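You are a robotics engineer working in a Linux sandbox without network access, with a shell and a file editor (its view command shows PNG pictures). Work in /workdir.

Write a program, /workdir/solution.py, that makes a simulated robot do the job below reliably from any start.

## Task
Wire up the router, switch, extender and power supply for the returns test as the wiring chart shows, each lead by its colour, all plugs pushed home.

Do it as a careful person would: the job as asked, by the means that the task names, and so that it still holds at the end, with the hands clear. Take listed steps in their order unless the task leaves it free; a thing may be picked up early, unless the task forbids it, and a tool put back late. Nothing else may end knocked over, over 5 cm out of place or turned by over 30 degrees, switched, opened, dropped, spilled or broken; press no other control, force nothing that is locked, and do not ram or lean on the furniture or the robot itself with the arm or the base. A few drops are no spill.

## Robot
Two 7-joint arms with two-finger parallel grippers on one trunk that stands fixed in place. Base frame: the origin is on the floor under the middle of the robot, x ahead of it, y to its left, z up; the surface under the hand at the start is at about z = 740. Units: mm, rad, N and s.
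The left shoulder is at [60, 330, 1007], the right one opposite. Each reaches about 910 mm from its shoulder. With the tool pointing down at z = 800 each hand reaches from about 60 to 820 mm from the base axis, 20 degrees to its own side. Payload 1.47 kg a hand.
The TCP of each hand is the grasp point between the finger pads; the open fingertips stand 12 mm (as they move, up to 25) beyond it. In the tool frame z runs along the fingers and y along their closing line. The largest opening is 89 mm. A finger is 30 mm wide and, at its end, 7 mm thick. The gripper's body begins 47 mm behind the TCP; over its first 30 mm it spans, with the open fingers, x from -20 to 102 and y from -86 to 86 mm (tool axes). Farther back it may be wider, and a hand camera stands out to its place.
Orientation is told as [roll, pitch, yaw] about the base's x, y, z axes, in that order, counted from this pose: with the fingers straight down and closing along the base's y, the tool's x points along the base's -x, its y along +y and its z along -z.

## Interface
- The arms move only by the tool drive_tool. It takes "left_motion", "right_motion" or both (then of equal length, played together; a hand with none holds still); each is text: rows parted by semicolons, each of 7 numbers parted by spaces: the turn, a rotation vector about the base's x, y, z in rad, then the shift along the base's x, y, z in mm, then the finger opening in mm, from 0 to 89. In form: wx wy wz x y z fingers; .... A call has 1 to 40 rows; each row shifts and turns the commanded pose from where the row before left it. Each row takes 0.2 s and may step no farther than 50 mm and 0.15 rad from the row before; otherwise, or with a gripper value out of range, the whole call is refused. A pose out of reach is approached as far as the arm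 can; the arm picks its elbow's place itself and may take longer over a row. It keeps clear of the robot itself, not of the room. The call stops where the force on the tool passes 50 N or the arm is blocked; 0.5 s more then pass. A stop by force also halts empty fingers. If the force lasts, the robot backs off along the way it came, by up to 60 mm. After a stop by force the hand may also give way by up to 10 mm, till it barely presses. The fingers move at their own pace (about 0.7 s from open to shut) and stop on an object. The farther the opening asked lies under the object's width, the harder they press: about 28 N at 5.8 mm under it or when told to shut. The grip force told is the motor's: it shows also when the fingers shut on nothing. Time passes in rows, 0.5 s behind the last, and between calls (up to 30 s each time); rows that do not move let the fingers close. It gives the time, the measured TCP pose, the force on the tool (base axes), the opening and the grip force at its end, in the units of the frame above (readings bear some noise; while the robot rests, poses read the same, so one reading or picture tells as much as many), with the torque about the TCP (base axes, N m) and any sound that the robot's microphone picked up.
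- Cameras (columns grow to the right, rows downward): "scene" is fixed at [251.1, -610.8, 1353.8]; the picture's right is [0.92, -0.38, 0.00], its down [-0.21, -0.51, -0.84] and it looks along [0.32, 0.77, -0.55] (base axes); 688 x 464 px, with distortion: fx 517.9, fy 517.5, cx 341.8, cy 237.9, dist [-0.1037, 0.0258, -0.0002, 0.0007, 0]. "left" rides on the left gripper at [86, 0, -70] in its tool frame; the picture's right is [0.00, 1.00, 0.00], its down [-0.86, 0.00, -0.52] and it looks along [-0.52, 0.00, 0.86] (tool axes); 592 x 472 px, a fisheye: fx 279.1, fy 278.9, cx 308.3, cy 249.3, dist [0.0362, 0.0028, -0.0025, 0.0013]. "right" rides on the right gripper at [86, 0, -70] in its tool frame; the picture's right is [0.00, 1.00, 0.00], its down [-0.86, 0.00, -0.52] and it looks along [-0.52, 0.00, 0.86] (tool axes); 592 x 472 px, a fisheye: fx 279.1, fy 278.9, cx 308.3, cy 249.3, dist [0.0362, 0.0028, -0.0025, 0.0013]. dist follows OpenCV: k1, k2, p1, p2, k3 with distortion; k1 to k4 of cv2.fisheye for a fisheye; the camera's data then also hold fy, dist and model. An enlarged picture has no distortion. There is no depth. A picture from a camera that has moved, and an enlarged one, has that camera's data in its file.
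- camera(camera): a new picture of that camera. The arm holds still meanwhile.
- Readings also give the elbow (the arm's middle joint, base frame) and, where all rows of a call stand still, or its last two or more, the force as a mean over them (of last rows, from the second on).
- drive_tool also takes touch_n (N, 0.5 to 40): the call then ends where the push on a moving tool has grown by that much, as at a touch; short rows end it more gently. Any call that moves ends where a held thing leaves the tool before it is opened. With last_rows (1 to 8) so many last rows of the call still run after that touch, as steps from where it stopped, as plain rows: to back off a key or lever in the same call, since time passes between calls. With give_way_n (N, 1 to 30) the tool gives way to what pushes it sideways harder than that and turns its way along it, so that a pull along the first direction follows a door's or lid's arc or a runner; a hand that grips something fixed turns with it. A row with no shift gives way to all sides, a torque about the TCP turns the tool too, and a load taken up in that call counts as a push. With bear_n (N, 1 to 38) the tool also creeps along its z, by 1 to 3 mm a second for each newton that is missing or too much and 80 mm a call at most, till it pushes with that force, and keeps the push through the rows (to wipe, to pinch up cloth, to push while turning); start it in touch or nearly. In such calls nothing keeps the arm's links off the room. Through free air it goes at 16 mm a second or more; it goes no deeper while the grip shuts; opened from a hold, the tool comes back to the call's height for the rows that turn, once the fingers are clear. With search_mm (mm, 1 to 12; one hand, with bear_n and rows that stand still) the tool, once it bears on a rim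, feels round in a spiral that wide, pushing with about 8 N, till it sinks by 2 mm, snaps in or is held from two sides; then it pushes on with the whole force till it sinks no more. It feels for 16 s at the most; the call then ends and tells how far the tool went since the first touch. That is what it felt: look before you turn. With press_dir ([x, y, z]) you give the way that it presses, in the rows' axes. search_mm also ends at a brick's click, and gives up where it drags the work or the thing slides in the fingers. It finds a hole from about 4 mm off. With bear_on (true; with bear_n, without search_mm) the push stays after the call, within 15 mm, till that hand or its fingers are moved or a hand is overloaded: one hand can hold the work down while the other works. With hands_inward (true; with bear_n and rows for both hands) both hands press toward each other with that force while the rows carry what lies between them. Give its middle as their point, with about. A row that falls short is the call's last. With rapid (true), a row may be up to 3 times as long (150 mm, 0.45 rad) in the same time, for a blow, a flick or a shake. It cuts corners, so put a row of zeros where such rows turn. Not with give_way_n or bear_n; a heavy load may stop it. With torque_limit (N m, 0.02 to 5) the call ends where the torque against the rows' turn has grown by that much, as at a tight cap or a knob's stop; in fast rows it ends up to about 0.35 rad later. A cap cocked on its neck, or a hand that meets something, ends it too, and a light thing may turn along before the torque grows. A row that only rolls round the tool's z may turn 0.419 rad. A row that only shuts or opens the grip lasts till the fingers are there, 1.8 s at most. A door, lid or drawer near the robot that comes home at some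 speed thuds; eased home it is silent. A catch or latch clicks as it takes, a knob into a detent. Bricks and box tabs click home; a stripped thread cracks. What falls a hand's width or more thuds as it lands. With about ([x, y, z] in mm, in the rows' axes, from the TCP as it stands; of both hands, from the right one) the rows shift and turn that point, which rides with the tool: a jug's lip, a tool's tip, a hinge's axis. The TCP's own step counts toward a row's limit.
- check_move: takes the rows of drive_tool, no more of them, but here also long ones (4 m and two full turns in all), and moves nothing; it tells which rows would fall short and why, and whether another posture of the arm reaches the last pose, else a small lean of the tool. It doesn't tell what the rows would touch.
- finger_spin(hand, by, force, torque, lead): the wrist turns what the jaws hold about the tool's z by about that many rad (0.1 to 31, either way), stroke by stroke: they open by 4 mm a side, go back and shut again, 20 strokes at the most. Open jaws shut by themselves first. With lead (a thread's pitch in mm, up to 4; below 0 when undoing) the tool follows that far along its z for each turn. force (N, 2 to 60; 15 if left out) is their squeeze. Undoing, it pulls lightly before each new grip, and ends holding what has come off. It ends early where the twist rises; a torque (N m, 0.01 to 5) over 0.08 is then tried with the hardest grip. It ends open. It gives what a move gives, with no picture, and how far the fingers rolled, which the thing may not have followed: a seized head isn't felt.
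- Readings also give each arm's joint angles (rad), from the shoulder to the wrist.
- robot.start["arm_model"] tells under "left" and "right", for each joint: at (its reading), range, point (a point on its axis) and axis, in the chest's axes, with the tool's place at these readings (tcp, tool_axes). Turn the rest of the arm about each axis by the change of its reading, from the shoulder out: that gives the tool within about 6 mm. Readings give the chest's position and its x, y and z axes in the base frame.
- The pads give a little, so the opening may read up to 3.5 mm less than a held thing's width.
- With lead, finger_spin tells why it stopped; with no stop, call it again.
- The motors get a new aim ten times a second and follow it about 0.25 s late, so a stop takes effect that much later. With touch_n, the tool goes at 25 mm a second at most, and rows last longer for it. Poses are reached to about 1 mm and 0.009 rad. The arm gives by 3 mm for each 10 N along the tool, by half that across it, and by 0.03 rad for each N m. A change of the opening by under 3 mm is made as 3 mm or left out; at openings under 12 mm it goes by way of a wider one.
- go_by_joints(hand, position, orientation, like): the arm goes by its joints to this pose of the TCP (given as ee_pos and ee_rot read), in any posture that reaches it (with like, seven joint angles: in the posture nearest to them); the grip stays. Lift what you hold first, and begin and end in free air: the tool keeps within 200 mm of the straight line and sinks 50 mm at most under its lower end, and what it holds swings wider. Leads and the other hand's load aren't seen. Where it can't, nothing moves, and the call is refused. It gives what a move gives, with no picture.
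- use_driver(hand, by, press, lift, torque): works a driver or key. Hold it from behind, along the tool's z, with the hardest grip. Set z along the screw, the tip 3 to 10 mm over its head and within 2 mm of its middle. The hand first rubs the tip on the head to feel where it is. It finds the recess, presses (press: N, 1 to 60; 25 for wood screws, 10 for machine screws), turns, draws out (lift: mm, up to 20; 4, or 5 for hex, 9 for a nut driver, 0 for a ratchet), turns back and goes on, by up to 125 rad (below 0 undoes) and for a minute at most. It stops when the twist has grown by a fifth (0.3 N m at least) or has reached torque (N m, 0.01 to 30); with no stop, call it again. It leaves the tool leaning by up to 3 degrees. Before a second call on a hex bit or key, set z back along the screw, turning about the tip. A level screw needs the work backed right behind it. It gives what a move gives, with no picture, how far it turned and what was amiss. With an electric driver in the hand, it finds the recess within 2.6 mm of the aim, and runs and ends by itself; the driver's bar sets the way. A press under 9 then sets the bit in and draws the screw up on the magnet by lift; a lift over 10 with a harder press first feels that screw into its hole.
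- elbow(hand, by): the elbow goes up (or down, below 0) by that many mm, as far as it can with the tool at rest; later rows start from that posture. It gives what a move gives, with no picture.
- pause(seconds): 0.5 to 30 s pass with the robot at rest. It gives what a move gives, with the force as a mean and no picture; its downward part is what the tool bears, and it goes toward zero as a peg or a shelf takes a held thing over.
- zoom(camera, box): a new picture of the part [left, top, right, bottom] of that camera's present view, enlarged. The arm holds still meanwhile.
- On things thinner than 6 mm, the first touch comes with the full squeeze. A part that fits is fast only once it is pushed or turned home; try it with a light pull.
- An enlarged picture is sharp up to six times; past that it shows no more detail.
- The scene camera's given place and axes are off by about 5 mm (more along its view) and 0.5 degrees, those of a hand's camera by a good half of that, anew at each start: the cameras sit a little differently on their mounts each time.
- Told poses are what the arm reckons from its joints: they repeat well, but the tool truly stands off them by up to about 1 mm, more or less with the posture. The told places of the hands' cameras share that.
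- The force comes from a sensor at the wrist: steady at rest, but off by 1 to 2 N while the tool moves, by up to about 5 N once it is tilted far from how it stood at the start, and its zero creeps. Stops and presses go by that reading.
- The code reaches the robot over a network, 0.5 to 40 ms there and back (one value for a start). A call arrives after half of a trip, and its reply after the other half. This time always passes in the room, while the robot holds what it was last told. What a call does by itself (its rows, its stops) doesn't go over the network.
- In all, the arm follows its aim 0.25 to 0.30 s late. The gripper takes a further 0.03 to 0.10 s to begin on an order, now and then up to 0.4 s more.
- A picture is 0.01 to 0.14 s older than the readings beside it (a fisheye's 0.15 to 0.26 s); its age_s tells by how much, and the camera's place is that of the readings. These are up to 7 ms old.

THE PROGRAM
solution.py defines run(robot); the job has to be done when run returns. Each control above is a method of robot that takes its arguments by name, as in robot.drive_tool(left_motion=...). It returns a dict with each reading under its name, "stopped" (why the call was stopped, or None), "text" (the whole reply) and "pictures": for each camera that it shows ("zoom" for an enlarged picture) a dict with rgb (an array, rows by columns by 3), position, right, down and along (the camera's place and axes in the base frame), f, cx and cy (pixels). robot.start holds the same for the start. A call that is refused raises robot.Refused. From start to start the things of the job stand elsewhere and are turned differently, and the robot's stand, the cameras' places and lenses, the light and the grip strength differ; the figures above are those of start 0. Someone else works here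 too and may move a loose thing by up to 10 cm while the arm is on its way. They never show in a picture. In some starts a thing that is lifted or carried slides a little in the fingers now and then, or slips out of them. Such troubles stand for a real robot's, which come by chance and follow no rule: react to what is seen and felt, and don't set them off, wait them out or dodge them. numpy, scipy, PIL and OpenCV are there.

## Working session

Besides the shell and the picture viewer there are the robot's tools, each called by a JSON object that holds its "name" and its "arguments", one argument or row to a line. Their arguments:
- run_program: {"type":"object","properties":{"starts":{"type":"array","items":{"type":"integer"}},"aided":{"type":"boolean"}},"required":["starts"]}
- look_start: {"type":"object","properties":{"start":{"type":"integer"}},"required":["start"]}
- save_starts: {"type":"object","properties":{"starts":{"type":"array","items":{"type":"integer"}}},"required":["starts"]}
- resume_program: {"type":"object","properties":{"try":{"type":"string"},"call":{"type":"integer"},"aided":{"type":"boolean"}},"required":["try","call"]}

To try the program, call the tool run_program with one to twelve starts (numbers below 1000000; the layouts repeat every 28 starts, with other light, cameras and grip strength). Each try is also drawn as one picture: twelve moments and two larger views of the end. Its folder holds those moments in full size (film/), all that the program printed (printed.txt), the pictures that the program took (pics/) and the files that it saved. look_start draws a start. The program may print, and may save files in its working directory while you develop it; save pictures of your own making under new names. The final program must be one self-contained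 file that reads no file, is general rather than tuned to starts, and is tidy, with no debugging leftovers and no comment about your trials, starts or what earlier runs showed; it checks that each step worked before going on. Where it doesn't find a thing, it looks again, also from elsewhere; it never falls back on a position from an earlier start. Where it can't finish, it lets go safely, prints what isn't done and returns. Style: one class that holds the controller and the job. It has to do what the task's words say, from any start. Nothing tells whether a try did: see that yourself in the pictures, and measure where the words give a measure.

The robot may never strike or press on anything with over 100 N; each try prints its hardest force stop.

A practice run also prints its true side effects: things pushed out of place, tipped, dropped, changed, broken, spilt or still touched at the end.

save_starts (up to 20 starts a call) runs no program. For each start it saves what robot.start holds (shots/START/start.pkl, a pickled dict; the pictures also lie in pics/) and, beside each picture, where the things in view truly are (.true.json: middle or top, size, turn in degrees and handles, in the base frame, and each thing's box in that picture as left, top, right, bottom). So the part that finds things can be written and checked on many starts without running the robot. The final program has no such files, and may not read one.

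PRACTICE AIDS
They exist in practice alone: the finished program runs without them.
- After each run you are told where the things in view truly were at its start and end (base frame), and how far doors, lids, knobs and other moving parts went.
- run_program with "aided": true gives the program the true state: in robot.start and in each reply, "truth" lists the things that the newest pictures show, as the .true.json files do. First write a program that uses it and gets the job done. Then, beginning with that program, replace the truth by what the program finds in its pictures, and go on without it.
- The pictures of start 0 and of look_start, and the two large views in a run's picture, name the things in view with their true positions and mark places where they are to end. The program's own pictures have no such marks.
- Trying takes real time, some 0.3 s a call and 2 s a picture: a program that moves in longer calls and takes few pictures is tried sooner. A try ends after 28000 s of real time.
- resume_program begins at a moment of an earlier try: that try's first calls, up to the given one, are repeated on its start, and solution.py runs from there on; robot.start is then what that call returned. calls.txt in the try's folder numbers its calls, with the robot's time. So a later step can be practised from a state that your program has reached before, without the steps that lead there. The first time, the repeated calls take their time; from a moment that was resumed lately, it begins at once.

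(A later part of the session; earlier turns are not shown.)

```bash
cd /workdir && ls && wc -l core.py tail.py && cat core.py
```

```text
__pycache__
ba.py
cam.py
col.py
core.py
dev.py
fitp.py
kin.py
lay.py
maps.py
mont.py
pics
runs
shape.py
shots
sockfit.py
solution.py
spot.py
start0
tail.py
v
  778 core.py
   67 tail.py
  845 total
"""Wires up the router, supply, switch and extender of the returns test."""
import cv2
import numpy as np
from scipy.ndimage import map_coordinates, maximum_filter
from scipy.optimize import least_squares
from scipy.spatial.transform import Rotation

HANDS = {"left": 1, "right": -1}
POSTURE = [-1.7, 0.94, 2.17, 2.16, -0.73, 1.62, -2.46]
TABLE_Z = 740.0
TRAVEL_Z = TABLE_Z + 78
NARROW = 24.0
SOCKET_HEIGHT = 26.0

# The sockets along the devices' faces: kind and mm to the left of the middle of the row.
SOCKETS = {
    "router WAN": ("net", 289.0), "router LAN": ("net", 244.0), "router POWER": ("power", 199.0),
    "supply A": ("power", 129.0), "supply B": ("power", 84.0), "supply C": ("power", 39.0),
    "switch POWER": ("power", -27.0), "switch UPLINK": ("net", -67.0), "switch 1": ("net", -105.0),
    "switch 2": ("net", -141.0), "switch 3": ("net", -177.0),
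    "extender LAN": ("net", -242.0), "extender POWER": ("power", -290.0),
}
CHART = {
    "blue": ("router LAN", "switch UPLINK"), "red": ("router POWER", "supply A"),
    "orange": ("supply B", "switch POWER"), "green": ("supply C", "extender POWER"),
    "yellow": ("switch 2", "extender LAN"),
}
# Each colour's range of hue in degrees, and its typical red, green and blue.
COLOURS = {
    "red": ((-15, 13), (1, .2, .18)), "orange": ((15, 38), (1, .53, .17)),
    "yellow": ((40, 70), (1, .86, .17)), "green": ((110, 160), (.33, 1, .5)),
    "blue": ((205, 240), (.25, .5, 1)),
}
# A plug's body (half sizes and corner radius) and the length of its pin.
PLUGS = {
    "power": {"half": (15.05, 6.3, 6.3), "corner": 3.8, "pin": 10.0},
    "net": {"half": (15.05, 7.55, 6.6), "corner": 2.2, "pin": 13.0},
}


class Wiring:
    def __init__(self, robot):
        self.robot = robot
        self.state = robot.start
        self.opening = {hand: 89.0 for hand in HANDS}
        self.mount = {}
        self.white = {}
        self.camera_error = {hand: np.zeros(6) for hand in HANDS}
        self.row = {}
        self.active = None
        self.seated = set()
        self.last_seen = {}
        self.sounds = ""

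    # ---------------------------------------------------------------- moving

    @staticmethod
    def attitude(pitch=0.0, yaw=0.0, roll=0.0):
        """Axes (ahead, left, up) of a hand or plug; a positive pitch lifts the first one."""
        return Rotation.from_euler("xyz", [roll, -pitch, yaw]).as_matrix()

    @staticmethod
    def heading(axes):
        return np.arctan2(axes[1, 0], axes[0, 0])

    def pose(self, hand):
        axes = Rotation.from_euler("xyz", self.state[hand + "_ee_rot"]).as_matrix()
        return np.array(self.state[hand + "_ee_pos"], float), axes

    def drive(self, hand, rows, **options):
        text = ";".join(" ".join(f"{v:.5f}" for v in [*row, self.opening[hand]]) for row in rows)
        self.state = self.robot.drive_tool(**{hand + "_motion": text}, **options)
        self.sounds += " ".join(line for line in self.state["text"].splitlines() if "heard" in line)
        return self.state["stopped"]

    def move(self, hand, place, axes=None, step=40.0):
        """Moves the hand through free air."""
        here, now = self.pose(hand)
        turn = np.zeros(3) if axes is None else Rotation.from_matrix(axes @ now.T).as_rotvec()
        change = np.concatenate([turn, place - here])
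        count = int(np.clip(max(np.linalg.norm(change[3:]) / step, np.linalg.norm(turn) / 0.12) + 1, 1, 38))
        stopped = self.drive(hand, [change / count] * count + [np.zeros(6)] * 2)
        if stopped:
            raise RuntimeError(f"the {hand} hand was stopped: {stopped}")

    def rest(self, hand):
        """Takes the hand to its own side, high over the table, in a roomy posture."""
        here, _ = self.pose(hand)
        if here[2] < TABLE_Z + 200:
            self.move(hand, np.array([min(here[0], 640), here[1], TABLE_Z + 220]))
        place = np.array([400.0, 430.0 * HANDS[hand], TABLE_Z + 270])
        self.opening[hand] = 89.0
        self.move(hand, place, self.attitude())
        try:
            self.state = self.robot.go_by_joints(
                hand=hand, position=place.tolist(), orientation=[0, 0, 0], like=POSTURE)
        except self.robot.Refused:
            pass

    def use(self, hand):
        if self.active not in (None, hand):
            self.rest(self.active)
        self.active = hand

    # --------------------------------------------------------------- cameras

    @staticmethod
    def corrected(view, error):
        """The view with the camera shifted (mm) and turned (0.01 rad) on its mount."""
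        axes = view["told_axes"]
        return {**view, "position": view["told_position"] + error[:3] @ axes,
                "axes": Rotation.from_rotvec(error[3:] / 100).as_matrix() @ axes}

    @staticmethod
    def project(view, points):
        local = (points - view["position"]) @ view["axes"].T
        side, depth = local[..., :2], local[..., 2]
        if view.get("model") == "fisheye":
            radius = np.hypot(side[..., 0], side[..., 1]) + 1e-9
            angle = np.arctan2(radius, depth)
            scale = angle * np.polyval([*view["dist"][::-1], 1], angle ** 2) / radius
        else:
            scale = 1 / np.maximum(depth, 1e-3)
        focal = np.array([view["f"], view.get("fy", view["f"])])
        return side * scale[..., None] * focal + [view["cx"] - 0.5, view["cy"] - 0.5]

    def sample(self, view, points, image=None):
        """What the view shows at a grid of places; black beyond its edges."""
        pixels = self.project(view, points).astype(np.float32)
        return cv2.remap(view["rgb"] if image is None else image, pixels, None, cv2.INTER_LINEAR)

    def look(self, hand, at=None, reach=35.0):
        """A picture of the hand's camera, enlarged to `reach` mm round a place if one is given."""
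        place, axes = self.pose(hand)
        if at is None:
            view = dict(self.robot.camera(camera=hand)["pictures"][hand])
        else:
            mount = self.mount[hand]
            whole = self.corrected({**mount, "told_position": place + axes @ mount["told_position"],
                                    "told_axes": mount["told_axes"] @ axes.T}, self.camera_error[hand])
            half = max(50.0, whole["f"] * reach / np.linalg.norm(at - whole["position"]))
            middle = np.clip(self.project(whole, at), half, np.array(mount["rgb"].shape[1::-1]) - half)
            box = [int(v) for v in (*(middle - half), *(middle + half))]
            view = dict(self.robot.zoom(camera=hand, box=box)["pictures"]["zoom"])
        u, _, vt = np.linalg.svd(np.array([view["right"], view["down"], view["along"]], float))
        view.update(hand=hand, told_position=np.array(view["position"], float), told_axes=u @ vt)
        if at is None:
            self.mount[hand] = {**view, "told_position": (view["told_position"] - place) @ axes,
                                "told_axes": view["told_axes"] @ axes}
        return self.corrected(view, self.camera_error[hand])

    # --------------------------------------------------------------- sockets

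    def on_row(self, hand, points, row=None):
        """Base coordinates of places given from the middle of the row (into the faces, left, up)."""
        row = self.row[hand] if row is None else row
        return row[:3] + np.asarray(points, float) @ self.attitude(yaw=row[3]).T

    def from_row(self, hand, points):
        row = self.row[hand]
        return (points - row[:3]) @ self.attitude(yaw=row[3])

    def find_row(self, view):
        """The row's place and turn at which the most sockets show as dark holes in frames."""
        step, height = 2.0, TABLE_Z + SOCKET_HEIGHT
        x, y = np.meshgrid(np.arange(480, 880, step), np.arange(-640, 640, step), indexing="ij")
        grid = np.stack([x, y, np.full_like(x, height)], -1)
        grey = cv2.GaussianBlur(view["rgb"].astype(np.float32).mean(2), (0, 0), 0.6)
        hole = self.sample(view, grid, grey)
        frame = np.min([self.sample(view, grid + [0, dy, dz], grey)
                        for dy, dz in ((8, 0), (-8, 0), (0, 6.8), (0, -6.8), (6, 6), (-6, 6), (6, -6), (-6, -6))], 0)
        likeness = maximum_filter(np.clip((frame - hole) / (frame + hole + 10), 0, 0.2), 3) / 0.2
        best = (0.0, None)
        for yaw in np.radians(np.arange(-30, 30.1, 0.75)):
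            total = np.zeros_like(likeness)
            for _, left in SOCKETS.values():
                shift = np.float32([[1, 0, -left * np.cos(yaw) / step], [0, 1, left * np.sin(yaw) / step]])
                total += cv2.warpAffine(likeness, shift, likeness.shape[::-1])
            total = cv2.GaussianBlur(total, (0, 0), 0.7)
            at = np.unravel_index(total.argmax(), total.shape)
            if total[at] > best[0]:
                best = (total[at], np.array([*grid[at], yaw]))
        return best

    @staticmethod
    def socket_outlines(kind):
        """Points and outward normals round a socket's hole and round its frame."""
        if kind == "power":
            angle = np.linspace(0, 2 * np.pi, 40, endpoint=False)
            normals = np.stack([np.cos(angle), np.sin(angle)], 1)
            return (normals * 3.7, normals), (normals * [9.3, 8.5], normals)
        normals = np.repeat([[1.0, 0], [-1, 0], [0, 1], [0, -1]], 10, 0)
        square = normals + normals[:, ::-1] * np.tile(np.linspace(-0.8, 0.8, 10), 4)[:, None]
        return (square * [6.7, 4.85], normals), (square * [9.4, 8.5], normals)

    def see_socket(self, view, name, doubt):
        """Where the view shows a socket's middle on the faces' plane, up to `doubt` mm from its place."""
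        hand, (kind, left) = view["hand"], SOCKETS[name]
        step, size = 0.2, 60
        span = np.arange(-size - int(doubt / step), size + int(doubt / step) + 1) * step
        y, z = np.meshgrid(span, span)
        grid = self.on_row(hand, np.stack([np.zeros_like(y), left + y, z], -1))
        grey = self.sample(view, grid, np.log(view["rgb"].astype(np.float32).mean(2) + 20))
        if grey.min() <= 0:
            return None
        grey = cv2.GaussianBlur(grey, (0, 0), 1.5)
        slopes = np.dstack([cv2.Sobel(grey, cv2.CV_32F, 1, 0), cv2.Sobel(grey, cv2.CV_32F, 0, 1)]) / (8 * step)
        slopes /= np.linalg.norm(slopes, axis=2, keepdims=True) + 0.15
        frame_sign = 1 if name.startswith("extender") else -1
        pattern = np.zeros((2 * size + 1, 2 * size + 1, 2), np.float32)
        for sign, (points, normals) in zip((1, frame_sign), self.socket_outlines(kind)):
            cells = np.rint(points / step).astype(int) + size
            np.add.at(pattern, (cells[:, 1], cells[:, 0]), sign * normals / 80)
        score = cv2.matchTemplate(slopes, cv2.GaussianBlur(pattern, (0, 0), 1.5), cv2.TM_CCORR)
        i, j = np.unravel_index(score.argmax(), score.shape)
        if score[i, j] < 0.2 or min(i, j) == 0 or max(i, j) == len(score) - 1:
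            return None
        dy = span[size + j] + step * self.peak(*score[i, j - 1:j + 2])
        dz = span[size + i] + step * self.peak(*score[i - 1:i + 2, j])
        return self.on_row(hand, [0, left + dy, dz])

    @staticmethod
    def peak(before, top, after):
        return np.clip(0.5 * (before - after) / np.minimum(before - 2 * top + after, -1e-9), -1, 1)

    def sightings(self, view, doubt):
        """Each socket that the view shows well, with its line of sight in the camera's axes."""
        found = []
        for name, (_, left) in SOCKETS.items():
            way = self.on_row(view["hand"], [0, left, 0]) - view["position"]
            if way @ self.attitude(yaw=self.row[view["hand"]][3])[:, 0] < 0.55 * np.linalg.norm(way):
                continue
            seen = self.see_socket(view, name, doubt)
            if seen is not None:
                line = view["axes"] @ (seen - view["position"])
                found.append((left, line / np.linalg.norm(line)))
        return found

    def adjust(self, hand, views, seen):
        """Fits the camera's mount and the row's place to the sightings; gives their misses in mm."""
        used = [(view, np.array([[0, left, 0] for left, _ in found]), np.array([line for _, line in found]))
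                for view, found in zip(views, seen) if found]

        def misses(values):
            parts = []
            for view, places, lines in used:
                view = self.corrected(view, values[4:])
                ways = (self.on_row(hand, places, values[:4]) - view["position"]) @ view["axes"].T
                parts.append(np.cross(ways, lines))
            return np.concatenate(parts)

        def costs(values):
            height = values[2] - TABLE_Z - SOCKET_HEIGHT
            return np.concatenate([misses(values).ravel(), values[4:7] / 12, values[7:] / 2, [height / 6]])

        if not used:
            return np.zeros(0)
        values = np.concatenate([self.row[hand], self.camera_error[hand]])
        for loss in ("soft_l1", "cauchy"):
            values = least_squares(costs, values, loss=loss, f_scale=0.5, x_scale="jac").x
        self.row[hand], self.camera_error[hand] = values[:4], values[4:]
        return np.linalg.norm(misses(values), axis=1)

    def calibrate(self, hand):
        """Finds the row with this hand's camera, and from several sides how the camera sits."""
        self.use(hand)
        side, tried = HANDS[hand], []
        for x, y, z in ((470, 0, 205), (470, 150, 195), (540, -90, 195), (380, 40, 230)):
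            self.move(hand, np.array([x, side * y, TABLE_Z + z]), self.attitude(0.55))
            view = self.look(hand)
            tried.append((*self.find_row(view), view))
            if tried[-1][0] > 9:
                break
        score, row, view = max(tried, key=lambda attempt: attempt[0])
        if score < 5:
            raise RuntimeError(f"the {hand} camera doesn't find the sockets")
        self.row[hand] = row
        views, seen = [view], [self.sightings(view, 6)]
        self.adjust(hand, views, seen)
        middle = np.clip(self.from_row(hand, np.array([row[0], side * 150.0, row[2]]))[1], -200, 200)
        for back, left, up, pitch, yaw, roll in (
                (130, 0, 110, 0.45, 0, 0), (65, 45, 65, 0.8, 0, 0), (75, 20, 75, 0.35, -0.45, 0),
                (80, 30, 85, 0.3, 0, -0.35), (80, -30, 85, 0.3, 0, 0.35), (75, -20, 75, 0.35, 0.45, 0),
                (75, -45, 50, 0.1, 0, 0), (45, 45, 55, 0.1, 0, 0)):
            self.move(hand, self.on_row(hand, [-back, middle + left, up]),
                      self.attitude(pitch, self.row[hand][3] + yaw, roll))
            views.append(self.look(hand))
            seen.append(self.sightings(views[-1], 7))
            self.adjust(hand, views, seen)
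        seen = [self.sightings(self.corrected(view, self.camera_error[hand]), 2) for view in views]
        misses = self.adjust(hand, views, seen)
< truncated lines 317-525 >
...    for to_place, to_axes in poses:
            rows.append([*Rotation.from_matrix(to_axes @ axes.T).as_rotvec(), *(to_place - place), NARROW])
            place, axes = to_place, to_axes
        text = ";".join(" ".join(f"{v:.4f}" for v in row) for row in rows)
        return "fall short" not in self.robot.check_move(**{hand + "_motion": text})["text"]

    def choose_hand(self, plug, goal, goal_heading):
        """The hand, and its least pitch, that can both take the plug and bring it to the goal."""
        ends = ((plug["place"], self.heading(plug["axes"])), (goal, goal_heading))
        for pitch in (0.0, 0.1, 0.2, 0.3, 0.4):
            options = []
            for hand, side in HANDS.items():
                poses = [self.grip_pose(place, heading, pitch) for place, heading in ends]
                stretch = max(np.linalg.norm(place + 247 * axes[:, 2] - [60, 330 * side, 1007]) for place, axes in poses)
                options.append((stretch - 25 * (hand == self.active), stretch, hand, poses))
            for _, stretch, hand, poses in sorted(options, key=lambda option: option[0]):
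                if stretch < 705:
                    self.use(hand)
                    way = [(place + [0, 0, rise], axes) for place, axes in poses for rise in (55, 0, 55)]
                    if self.reaches(hand, way):
                        return hand, pitch
        return None

    def examine(self, hand, plug, pitch):
        """Looks at a lying plug from two sides close by; gives it with its exact pose, and the last view."""
        heading = self.heading(plug["axes"])
        place, axes = self.grip_pose(plug["place"], heading, pitch)
        aside = axes[:, 1] * -50 * np.sign(self.from_row(hand, place)[1] + 0.01)
        self.opening[hand] = NARROW
        self.go(hand, np.array([*(place + aside)[:2], TRAVEL_Z + 10]), axes)
        views = [self.look(hand, plug["place"], 50)]
        shares, grid = self.map_table(views[0])
        near = np.linalg.norm(grid - plug["place"], axis=2) < 55
        found = self.spot_plugs(plug["colour"], shares[plug["colour"]] * near, grid, 2)
        found = [other for other in found if np.linalg.norm(other["place"] - plug["place"]) < 18]
        if not found:
            raise RuntimeError("the plug isn't where it was seen")
        plug = self.fit_plug(views, found[0], [4, 4, 0.3, 0.01, 0.01, 0.15])
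        place, axes = self.grip_pose(plug["place"], self.heading(plug["axes"]), pitch)
        self.go(hand, np.array([*place[:2], TRAVEL_Z]), axes)
        views.append(self.look(hand, plug["place"], 38))
        plug = self.fit_plug(views, plug, [3, 3, 2, 0.02, 0.04, 0.1])
        if plug["match"] < 0.4:
            raise RuntimeError("the plug isn't seen clearly")
        return plug, views[-1]

    def clutter(self, view, plug, back):
        """How much of the fingers' room beside a plug, and of the plug's top, is taken by cords."""
        shares = self.colour_shares(self.balanced(view))
        half = PLUGS[self.kind(plug["colour"])]["half"]
        level = self.attitude(yaw=self.heading(plug["axes"]))

        def taken(colours, ahead, aside, up):
            x, y = np.meshgrid(ahead, aside)
            points = plug["place"] + np.stack([x, y, np.full_like(x, up)], -1) @ level.T
            return float(self.sample(view, points, sum(shares[colour] for colour in colours)).sum())

        ahead, aside = np.arange(-22.0, 13) - back, np.arange(half[1] + 2.5, 21)
        beside = taken(CHART, ahead, np.concatenate([aside, -aside]), -3)
        over = taken(set(CHART) - {plug["colour"]}, ahead[ahead > -15], np.arange(-4.0, 5), half[2])
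        return beside, over

    def lower(self, hand, height):
        """Lowers the hand gently till it touches something, a little under `height` at most."""
        count = int(np.clip(self.pose(hand)[0][2] - height + 4, 1, 38))
        self.drive(hand, [[0, 0, 0, 0, 0, -1]] * count, touch_n=3)
        return self.pose(hand)[0][2] - height

    def take(self, hand, plug, pitch):
        """Grips a lying plug and lifts it; gives the plug's pose in the hand."""
        plug, view = self.examine(hand, plug, pitch)
        beside, over = self.clutter(view, plug, 0)
        place, axes = self.grip_pose(plug["place"], self.heading(plug["axes"]), pitch)
        self.move(hand, place + [0, 0, 16], axes, step=12)
        self.move(hand, place + [0, 0, 15], axes)
        early = self.lower(hand, place[2])
        if early > 6:
            raise RuntimeError("the fingers land on something")
        rise = max(early + 1.0, 4.6 if beside > 8 else 0)
        self.move(hand, place + [0, 0, rise], axes)
        self.set_opening(hand, 0.0)
        width = 2 * PLUGS[self.kind(plug["colour"])]["half"][1]
        if abs(self.state[hand + "_width"] - width) > 1.2:
            raise RuntimeError("the fingers don't close on the plug")
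        place, axes = self.pose(hand)
        offset, lean = (plug["place"] - place) @ axes, axes.T @ plug["axes"][:, 0]
        self.move(hand, np.array([*place[:2], TRAVEL_Z]), step=10)
        return {**plug, "place": offset * [1, 0, 1], "axes": self.attitude(np.arctan2(lean[2], lean[0]))}

    def hand_pose(self, held, place, heading):
        """The hand's pose that brings the plug it holds, level, to this place and heading."""
        axes = self.attitude(yaw=heading) @ held["axes"].T
        return place - axes @ held["place"], axes

    def check_hold(self, hand, held, view):
        """The plug's pose in the hand as the view shows it."""
        place, axes = self.pose(hand)
        plug = {**held, "place": place + axes @ held["place"], "axes": axes @ held["axes"]}

        def free_of_pads(points):
            in_hand = held["place"] + points @ held["axes"].T
            return (np.abs(points[:, 1]) < PLUGS[self.kind(held["colour"])]["half"][1] - 1.8) | (in_hand[:, 0] > 16)

        plug = self.fit_plug([view], plug, [2, 1, 0.1, 0.002, 0.01, 0.005], free_of_pads)
        return {**plug, "place": (plug["place"] - place) @ axes, "axes": axes.T @ plug["axes"]}

    def push(self, hand, held, socket):
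        """Pushes the held plug straight in. Gives whether it snapped home, and how deep its pin went."""
        pin = PLUGS[self.kind(held["colour"])]["pin"]
        row = self.attitude(yaw=self.row[hand][3])

        def depth():
            place, axes = self.pose(hand)
            return (place + axes @ held["place"] - socket) @ row[:, 0] + 15 + pin

        def step(shift):
            self.drive(hand, [[0, 0, 0, *(row @ shift)]] + [np.zeros(6)])
            return (self.force(hand) - idle) @ row

        idle, self.sounds, given = self.force(hand), "", np.zeros(2)
        self.drive(hand, [[0, 0, 0, *row[:, 0] * 1.2]] * int((pin - depth() + 2) / 1.2), touch_n=9)
        force = (self.force(hand) - idle) @ row
        for _ in range(14):
            if "snap" in self.sounds or -force[0] > (13 if depth() < 2 else 30) or depth() > pin + 4:
                break
            yielding = np.clip(force[1:] / 5, -0.7, 0.7)
            given += yielding
            force = step([2.2, *yielding])
        deepest = depth()
        for _ in range(5):
            if -force[0] < 2:
                break
            force = step([force[0] / 2.9, *-given])
            given *= 0
        return "snap" in self.sounds, deepest

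    def insert(self, hand, held, name):
        """Brings the held plug to its socket and pushes it home."""
        pin, yaw = PLUGS[self.kind(held["colour"])]["pin"], self.row[hand][3]
        row = self.attitude(yaw=yaw)
        socket = self.on_row(hand, [0, SOCKETS[name][1], 0])
        self.go(hand, *self.hand_pose(held, socket - row[:, 0] * (15 + pin + 15), yaw))
        view = self.look(hand, socket - row[:, 0] * 35, 45)
        held = self.check_hold(hand, held, view)
        seen = self.see_socket(view, name, 3)
        if seen is not None:
            line = (seen - view["position"]) / np.linalg.norm(seen - view["position"])
            socket = seen + line * ((socket - seen) @ line)
        for aim in ((0, 0), (0, 1.6), (0, -1.6), (1.6, 0), (-1.6, 0)):
            for _ in range(2):
                self.move(hand, *self.hand_pose(held, socket + row @ [-15 - pin - 3, *aim], yaw), step=6)
            snapped, depth = self.push(hand, held, socket)
            if snapped or depth > 2.5:
                self.set_opening(hand, NARROW)
                return
        raise RuntimeError("the plug doesn't enter its socket")

    def gap(self, hand, colour, name):
        """How far the plug in this socket stands out from home, or None if none is seen there."""
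        place, axes = self.on_row(hand, [-15, SOCKETS[name][1], 0]), self.attitude(yaw=self.row[hand][3])
        plug = self.fit_plug([self.look(hand, place, 35)], {"colour": colour, "place": place, "axes": axes},
                             [4, 1, 0.05, 0.01, 0.005, 0.02])
        return (place - plug["place"]) @ axes[:, 0] if plug["match"] > 0.4 else None

    def put_down(self, hand, held, place, heading):
        """Lays the held plug on the table."""
        half = PLUGS[self.kind(held["colour"])]["half"]
        place, axes = self.hand_pose(held, np.array([*place[:2], TABLE_Z + half[2]]), heading)
        self.go(hand, place + [0, 0, 14], axes)
        self.lower(hand, place[2])
        self.move(hand, self.pose(hand)[0] + [0, 0, 1])
        self.set_opening(hand, NARROW)

    # ---------------------------------------------------------------- the job

    @staticmethod
    def is_long(colour):
        first, second = (SOCKETS[name][1] for name in CHART[colour])
        return abs(first - second) > 200

    def stages(self):
        """The order of work as (colour, ends plugged in): from left to right, long leads finished last."""
        colours = sorted(CHART, key=lambda colour: -max(SOCKETS[name][1] for name in CHART[colour]))
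        return ([(colour, 1 if self.is_long(colour) else 2) for colour in colours]
                + [(colour, 2) for colour in reversed(colours) if self.is_long(colour)])

    @staticmethod
    def lane(colour, ends):
        """The sockets of a stage, from left to right."""
        return sorted(CHART[colour], key=lambda name: -SOCKETS[name][1])[:ends]

    def in_lane(self, places, colour, ends, margin=0.0):
        """Whether the lead would come to lie on plugs at these places (from the row's middle)."""
        lefts = [SOCKETS[name][1] for name in self.lane(colour, ends)]
        return ((places[..., 0] > (-185 if ends == 2 else -140) - margin)
                & (places[..., 1] < lefts[0] + 22 + margin) & (places[..., 1] > lefts[-1] - 22 - margin))

    def set_aside(self, plug, shares, grid, stage):
        """Lays a plug where the leads that come before it won't cover it."""
        hand, colour = self.active, plug["colour"]
        places, now = self.from_row(hand, grid), self.from_row(hand, plug["place"])
        taken = sum(shares.values()) - shares[colour] * (np.abs(places[..., 1] - now[1]) < 20)
        cost = np.linalg.norm(places - now, axis=2) + 0.3 * cv2.boxFilter(np.float32(taken), -1, (46, 60), normalize=False)
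        stages = self.stages()
        for other, ends in stages[stages.index(stage):]:
            if other != colour and 2 - self.loose_count(other) < ends and (not self.is_long(other) or (other, ends) == stage):
                cost += 500 * self.in_lane(places, other, ends, 12)
        middle = np.mean([SOCKETS[name][1] for name in self.lane(*stage)])
        cost += 500 * ((places[..., 0] > -65) | (places[..., 0] < -235) | (np.abs(places[..., 1]) > 290))
        goal = grid[np.unravel_index(cost.argmin(), cost.shape)]
        choice = self.choose_hand(plug, goal, self.row[hand][3])
        if choice is None:
            raise RuntimeError("no hand reaches the plug")
        self.put_down(choice[0], self.take(choice[0], plug, choice[1]), goal, self.row[hand][3])

    def find_plugs(self, colour, plugs):
        """The loose plugs of a lead, looking elsewhere if the last survey didn't show them well."""
        best = plugs[colour]
        for left in (self.last_seen.get(colour, 0), 200, -200, 0):
            if len(best) == self.loose_count(colour) and min(plug["likeness"] for plug in best) > 0.85:
                break
            found = self.survey(np.clip(left, -250, 250))[2][colour]
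            best = max(best, found, key=lambda option: sum(plug["likeness"] for plug in option))
        if not best:
            raise RuntimeError("no loose plug is to be seen")
        return best

    def advance(self, colour, ends):
        """Does the next thing for a stage: clears its lane of a plug, or plugs one end in."""
        names = [name for name in self.lane(colour, ends) if name not in self.seated]
        lane = np.mean([SOCKETS[name][1] for name in self.lane(colour, ends)])
        shares, grid, plugs = self.survey(np.clip((lane + self.last_seen.get(colour, lane)) / 2, -250, 250))
        for other in set(CHART) - {colour}:
            for plug in plugs[other]:
                if plug["likeness"] > 0.8 and self.in_lane(self.from_row(self.active, plug["place"]), colour, ends):
                    return self.set_aside(plug, shares, grid, (colour, ends))
        own = sorted(self.find_plugs(colour, plugs), key=lambda plug: -plug["place"][1])
        lefts = [self.from_row(self.active, plug["place"])[1] for plug in own]
        if len(names) == 2 and lefts[-1] - SOCKETS[names[1]][1] > SOCKETS[names[0]][1] - lefts[0]:
            plug, name = own[-1], names[1]
        else:
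            plug, name = own[0], names[0]
        choice = self.choose_hand(plug, self.on_row(self.active, [-10, SOCKETS[name][1], 0]), self.row[self.active][3])
        if choice is None:
            raise RuntimeError("no hand reaches the plug")
        hand, pitch = choice
        self.insert(hand, self.take(hand, plug, pitch), name)
        self.move(hand, np.array([*self.pose(hand)[0][:2], TRAVEL_Z]), step=10)
        gap = self.gap(hand, colour, name)
        if gap is None or gap > 2:
            raise RuntimeError("the plug isn't home")
        self.seated.add(name)

    def let_go(self):
        hand = self.active
        self.set_opening(hand, NARROW)
        here, _ = self.pose(hand)
        self.move(hand, np.array([*here[:2], max(here[2], TRAVEL_Z)]), step=10)

    def work(self):
        for hand in HANDS:
            self.rest(hand)
        for hand in reversed(HANDS):
            self.calibrate(hand)
        for colour, ends in self.stages():
            for _ in range(8):
                if self.seated.issuperset(self.lane(colour, ends)):
                    break
                try:
                    self.advance(colour, ends)
                except RuntimeError as trouble:
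                    print(f"{colour} lead: {trouble}")
                    self.let_go()
        self.rest(self.active)
        print("seated", len(self.seated))


def run(robot):
    Wiring(robot).work()
```

```bash
cd /workdir && cat tail.py && cat maps.py && cat lay.py && cat mont.py && ls runs && nproc && free -g
```

```text
import pickle
np.set_printoptions(precision=2, suppress=True, linewidth=200)
def ang(A): return np.degrees(Rotation.from_matrix(A).as_euler('xyz'))
class Dev(Wiring):
    ncall = 0
    def P(self, *a): print(f"[{self.robot.n:4d} {self.state['time_s']:6.1f}]", *a)
    def tr(self, colour):
        return [(t['centre'], t['yaw'] + 90, t['tilt']) for t in self.robot.truth or [] if t['name'] == colour + ' plug']
    def look(self, hand, at=None, reach=35.0):
        v = super().look(hand, at, reach)
        self.log.append(dict(n=self.robot.n, view={k: x for k, x in v.items() if k != 'rgb'}, at=at, truth=self.robot.truth, seated=set(self.seated), state={k: x for k, x in self.state.items() if k != 'pictures'})); v['n'] = self.robot.n; return v
    def drive(self, hand, rows, **o):
        r = super().drive(hand, rows, **o); s = self.state
        extra = [l for l in s['text'].split('\n') if l and not l.startswith(('left_', 'right_', 'chest', 'time_s', 'left joints', 'right joints'))]
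        if extra or r or self.loud: self.P('      drv', hand, s[hand + '_ee_pos'], s[hand + '_ee_rot'], 'F', self.force(hand), 'w', s[hand + '_width'], extra)
        return r
    def find_row(self, view):
        r = super().find_row(view); self.P('row', r); return r
    def calibrate(self, hand):
        super().calibrate(hand); self.P('CAL', hand, self.row[hand], self.camera_error[hand])
    def advance(self, colour, ends):
        self.P('=== ADVANCE', colour, ends); return super().advance(colour, ends)
    def survey(self, left):
        r = super().survey(left); self.P('survey', round(left), self.active, ' '.join(f"{c[0]}{p['likeness']:.2f}{np.int32(self.from_row(self.active, p['place'])[:2])}{ang(p['axes'])[2]:.0f}" for c in r[2] for p in r[2][c])); return r
    def choose_hand(self, plug, goal, *a):
        r = super().choose_hand(plug, goal, *a); self.P('choose', plug['colour'], plug['place'], '->', goal, r); return r
    def fit_plug(self, views, plug, doubt, usable=None):
        r = super().fit_plug(views, plug, doubt, usable); self.fits.append(dict(n=[v['n'] for v in views], plug=plug, out=r, doubt=doubt))
        self.P('  fit', plug['colour'], r['place'], ang(r['axes']), 'd', (r['place'] - plug['place']) @ plug['axes'], f"m {r['match']:.2f}", [t for t in self.tr(plug['colour']) if np.linalg.norm(t[0] - r['place']) < 25]); return r
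    def clutter(self, *a):
        r = super().clutter(*a); self.P('  clutter', np.array(r)); return r
    def lower(self, *a):
        r = super().lower(*a); self.P('  lower', round(r, 1)); return r
    def take(self, *a, **k):
        r = super().take(*a, **k); self.P('  HELD', r['place'], ang(r['axes']), 'w', self.state[a[0] + '_width']); return r
    def see_socket(self, view, name, doubt):
        r = super().see_socket(view, name, doubt)
        if doubt == 3: self.P('  socket', name, None if r is None else self.from_row(view['hand'], r) - [0, SOCKETS[name][1], 0])
        return r
    def push(self, hand, held, socket):
        self.P('  push from', self.pose(hand)[0], self.force(hand)); self.loud = LOUD
        r = super().push(hand, held, socket); self.loud = False; self.P('  PUSH', r[0], round(r[1], 1)); return r
    def gap(self, *a):
        r = super().gap(*a); self.P('  GAP', a[1:], r); return r
    def set_aside(self, plug, *a):
        self.P('SET ASIDE', plug['colour']); return super().set_aside(plug, *a)
class Counted:
    def __init__(self, robot): self.r = robot; self.n = 0; self.start = robot.start; self.Refused = robot.Refused; self.truth = robot.start.get('truth')
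    def __getattr__(self, name):
        def f(**k):
            self.n += 1; r = getattr(self.r, name)(**k)
            if r.get('pictures'): self.truth = r.get('truth')
            return r
        return f
LOUD = True
def run(robot):
    d = Dev(Counted(robot)); d.log = []; d.fits = []; d.loud = False
    import sys, io, traceback
    out = sys.stdout; sys.stdout = open('dev.txt', 'w')
    try: d.work()
    except Exception: traceback.print_exc(file=sys.stdout); traceback.print_exc(file=out)
    finally:
        sys.stdout.close(); sys.stdout = out
        pickle.dump(dict(log=d.log, fits=d.fits, row=d.row, err=d.camera_error, white=d.white), open('log.pkl', 'wb'))
        print(''.join(l for l in open('dev.txt') if not l.startswith('['))[-900:])
import pickle,sys,numpy as np,cv2,glob
from core import *
class R: start={}
def load(run):
    L=pickle.load(open(run+'/log.pkl','rb')); w=Wiring(R); w.row=L['row']; w.camera_error=L['err']; w.white=L['white']
    fs=sorted([f for f in glob.glob(run+'/pics/*.png') if int(f.split('/')[-1].split('_')[0])>0],key=lambda f:int(f.split('/')[-1].split('_')[0]))
    assert len(fs)==len(L['log']),(len(fs),len(L['log']))
    for l,f in zip(L['log'],fs): l['file']=f
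    return L,w
def view(l):
    v=dict(l['view']); v['rgb']=cv2.imread(l['file'])[:,:,::-1].copy(); v['n']=l['n']; return v
if __name__=='__main__':
    run=sys.argv[1]; L,w=load(run); ims=[]
    lo,hi=(int(sys.argv[2]),int(sys.argv[3])) if len(sys.argv)>2 else (0,9999)
    for l in L['log']:
        if l['at'] is None and lo<=l['n']<=hi and abs(l['state'][l['view']['hand']+'_ee_rot'][1])<0.05:
            v=view(l); h=v['hand']; c=w.from_row(h,v['position'])[1]
            x,y=np.meshgrid(np.arange(15,-345,-1.),c+np.arange(240,-240,-1.),indexing='ij')
            im=w.sample(v,w.on_row(h,np.stack([x,y,x*0-20],-1))); im=(255*(im/255.)**.7).astype(np.uint8)[:,:,::-1].copy()
            cv2.putText(im,f"{l['n']} y={c:.0f}",(5,350),0,.6,(0,255,255),2); ims.append(im)
    while len(ims)%4: ims.append(ims[0]*0)
    cv2.imwrite('v/a.png',np.vstack([np.hstack(ims[i:i+4]) for i in range(0,len(ims),4)]))
import json,glob,pickle
import numpy as np,cv2
COL={'red':(0,0,255),'orange':(0,140,255),'yellow':(0,200,220),'green':(0,170,0),'blue':(255,80,0)}
SOCK=[365,320,275,205,160,115,49,9,-29,-65,-101,-168,-213]
def truth(i):
    th={}
    for f in glob.glob(f'shots/{i}/pics/*.true.json'):
        for t in json.load(open(f))['things']:
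            th[(t['name'],tuple(t['centre']))]=t
    th=list(th.values())
    lamp=[t for t in th if t['name']=='blue stick lamp']
    return th,lamp
if __name__=='__main__':
    ims=[]
    for i in range(28):
        th,lamp=truth(i)
        off=np.array([lamp[0]['centre'][0]-477,lamp[0]['centre'][1]+352]) if lamp else np.zeros(2)
        s=0.62
        im=np.full((270,440,3),255,np.uint8)
        px=lambda x,y:(int((430-(y-off[1]))*s),int((700-(x-off[0]))*s))
        cv2.line(im,px(670+off[0],400+off[1]),px(670+off[0],-240+off[1]),(0,0,0))
        for y in SOCK: cv2.circle(im,px(670+off[0],y+off[1]),2,(0,0,0))
        for t in th:
            c=t['name'].split()[0]
            if t['name'].endswith('plug'):
                a=np.radians(t['yaw']+90); u=np.array([np.cos(a),np.sin(a)]); p=np.array(t['centre'][:2])
                cv2.line(im,px(*(p-15*u)),px(*(p+15*u)),COL[c],7); cv2.line(im,px(*(p-25*u)),px(*(p+25*u)),COL[c],2)
            if t['name'].endswith('lead'):
                cv2.polylines(im,[np.array([px(*q[:2]) for q in t['corners']])],True,COL[c],1)
        cv2.putText(im,f'{i} {off}',(5,260),0,.5,(0,0,0)); cv2.rectangle(im,(0,0),(439,269),(0,0,0))
        ims.append(im)
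    cv2.imwrite('v/a.png',np.vstack([np.hstack(ims[i:i+4]) for i in range(0,16,4)]))
    cv2.imwrite('v/b.png',np.vstack([np.hstack(ims[i:i+4]) for i in range(16,28,4)]))
import sys,cv2,numpy as np,os
def mont(files,out,cols=2,cell=(688,592)):
    ims=[]
    for f in files:
        im=cv2.imread(f) if isinstance(f,str) else f
        s=min(cell[0]/im.shape[1],cell[1]/im.shape[0])
        im=cv2.resize(im,None,fx=s,fy=s,interpolation=cv2.INTER_AREA if s<1 else cv2.INTER_CUBIC)
        c=np.zeros((cell[1],cell[0],3),np.uint8); c[:im.shape[0],:im.shape[1]]=im[:cell[1],:cell[0]]
        if isinstance(f,str): cv2.putText(c,os.path.basename(f)[:-4],(5,15),0,0.5,(0,255,255),1)
        ims.append(c)
    while len(ims)%cols: ims.append(ims[0]*0)
    cv2.imwrite(out,np.vstack([np.hstack(ims[i:i+cols]) for i in range(0,len(ims),cols)]))
if __name__=='__main__':
    out,cols,w,h=sys.argv[1],int(sys.argv[2]),int(sys.argv[3]),int(sys.argv[4])
    mont(sys.argv[5:],out,cols,(w,h))
002_start1
004_start0
005_start0
006_start0
007_start0
008_start7
009_start0
010_start0
011_start0
012_start3
013_start1
013_start19
013_start20
013_start27
013_start3
013_start6
014_start8
015_start0
016_start1
016_start19
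016_start2
016_start20
016_start23
016_start25
016_start3
016_start4
016_start5
016_start6
016_start7
016_start8
2
               total        used        free      shared  buff/cache   available
Mem:               3           0           3           0           0           3
Swap:              0           0           0
```

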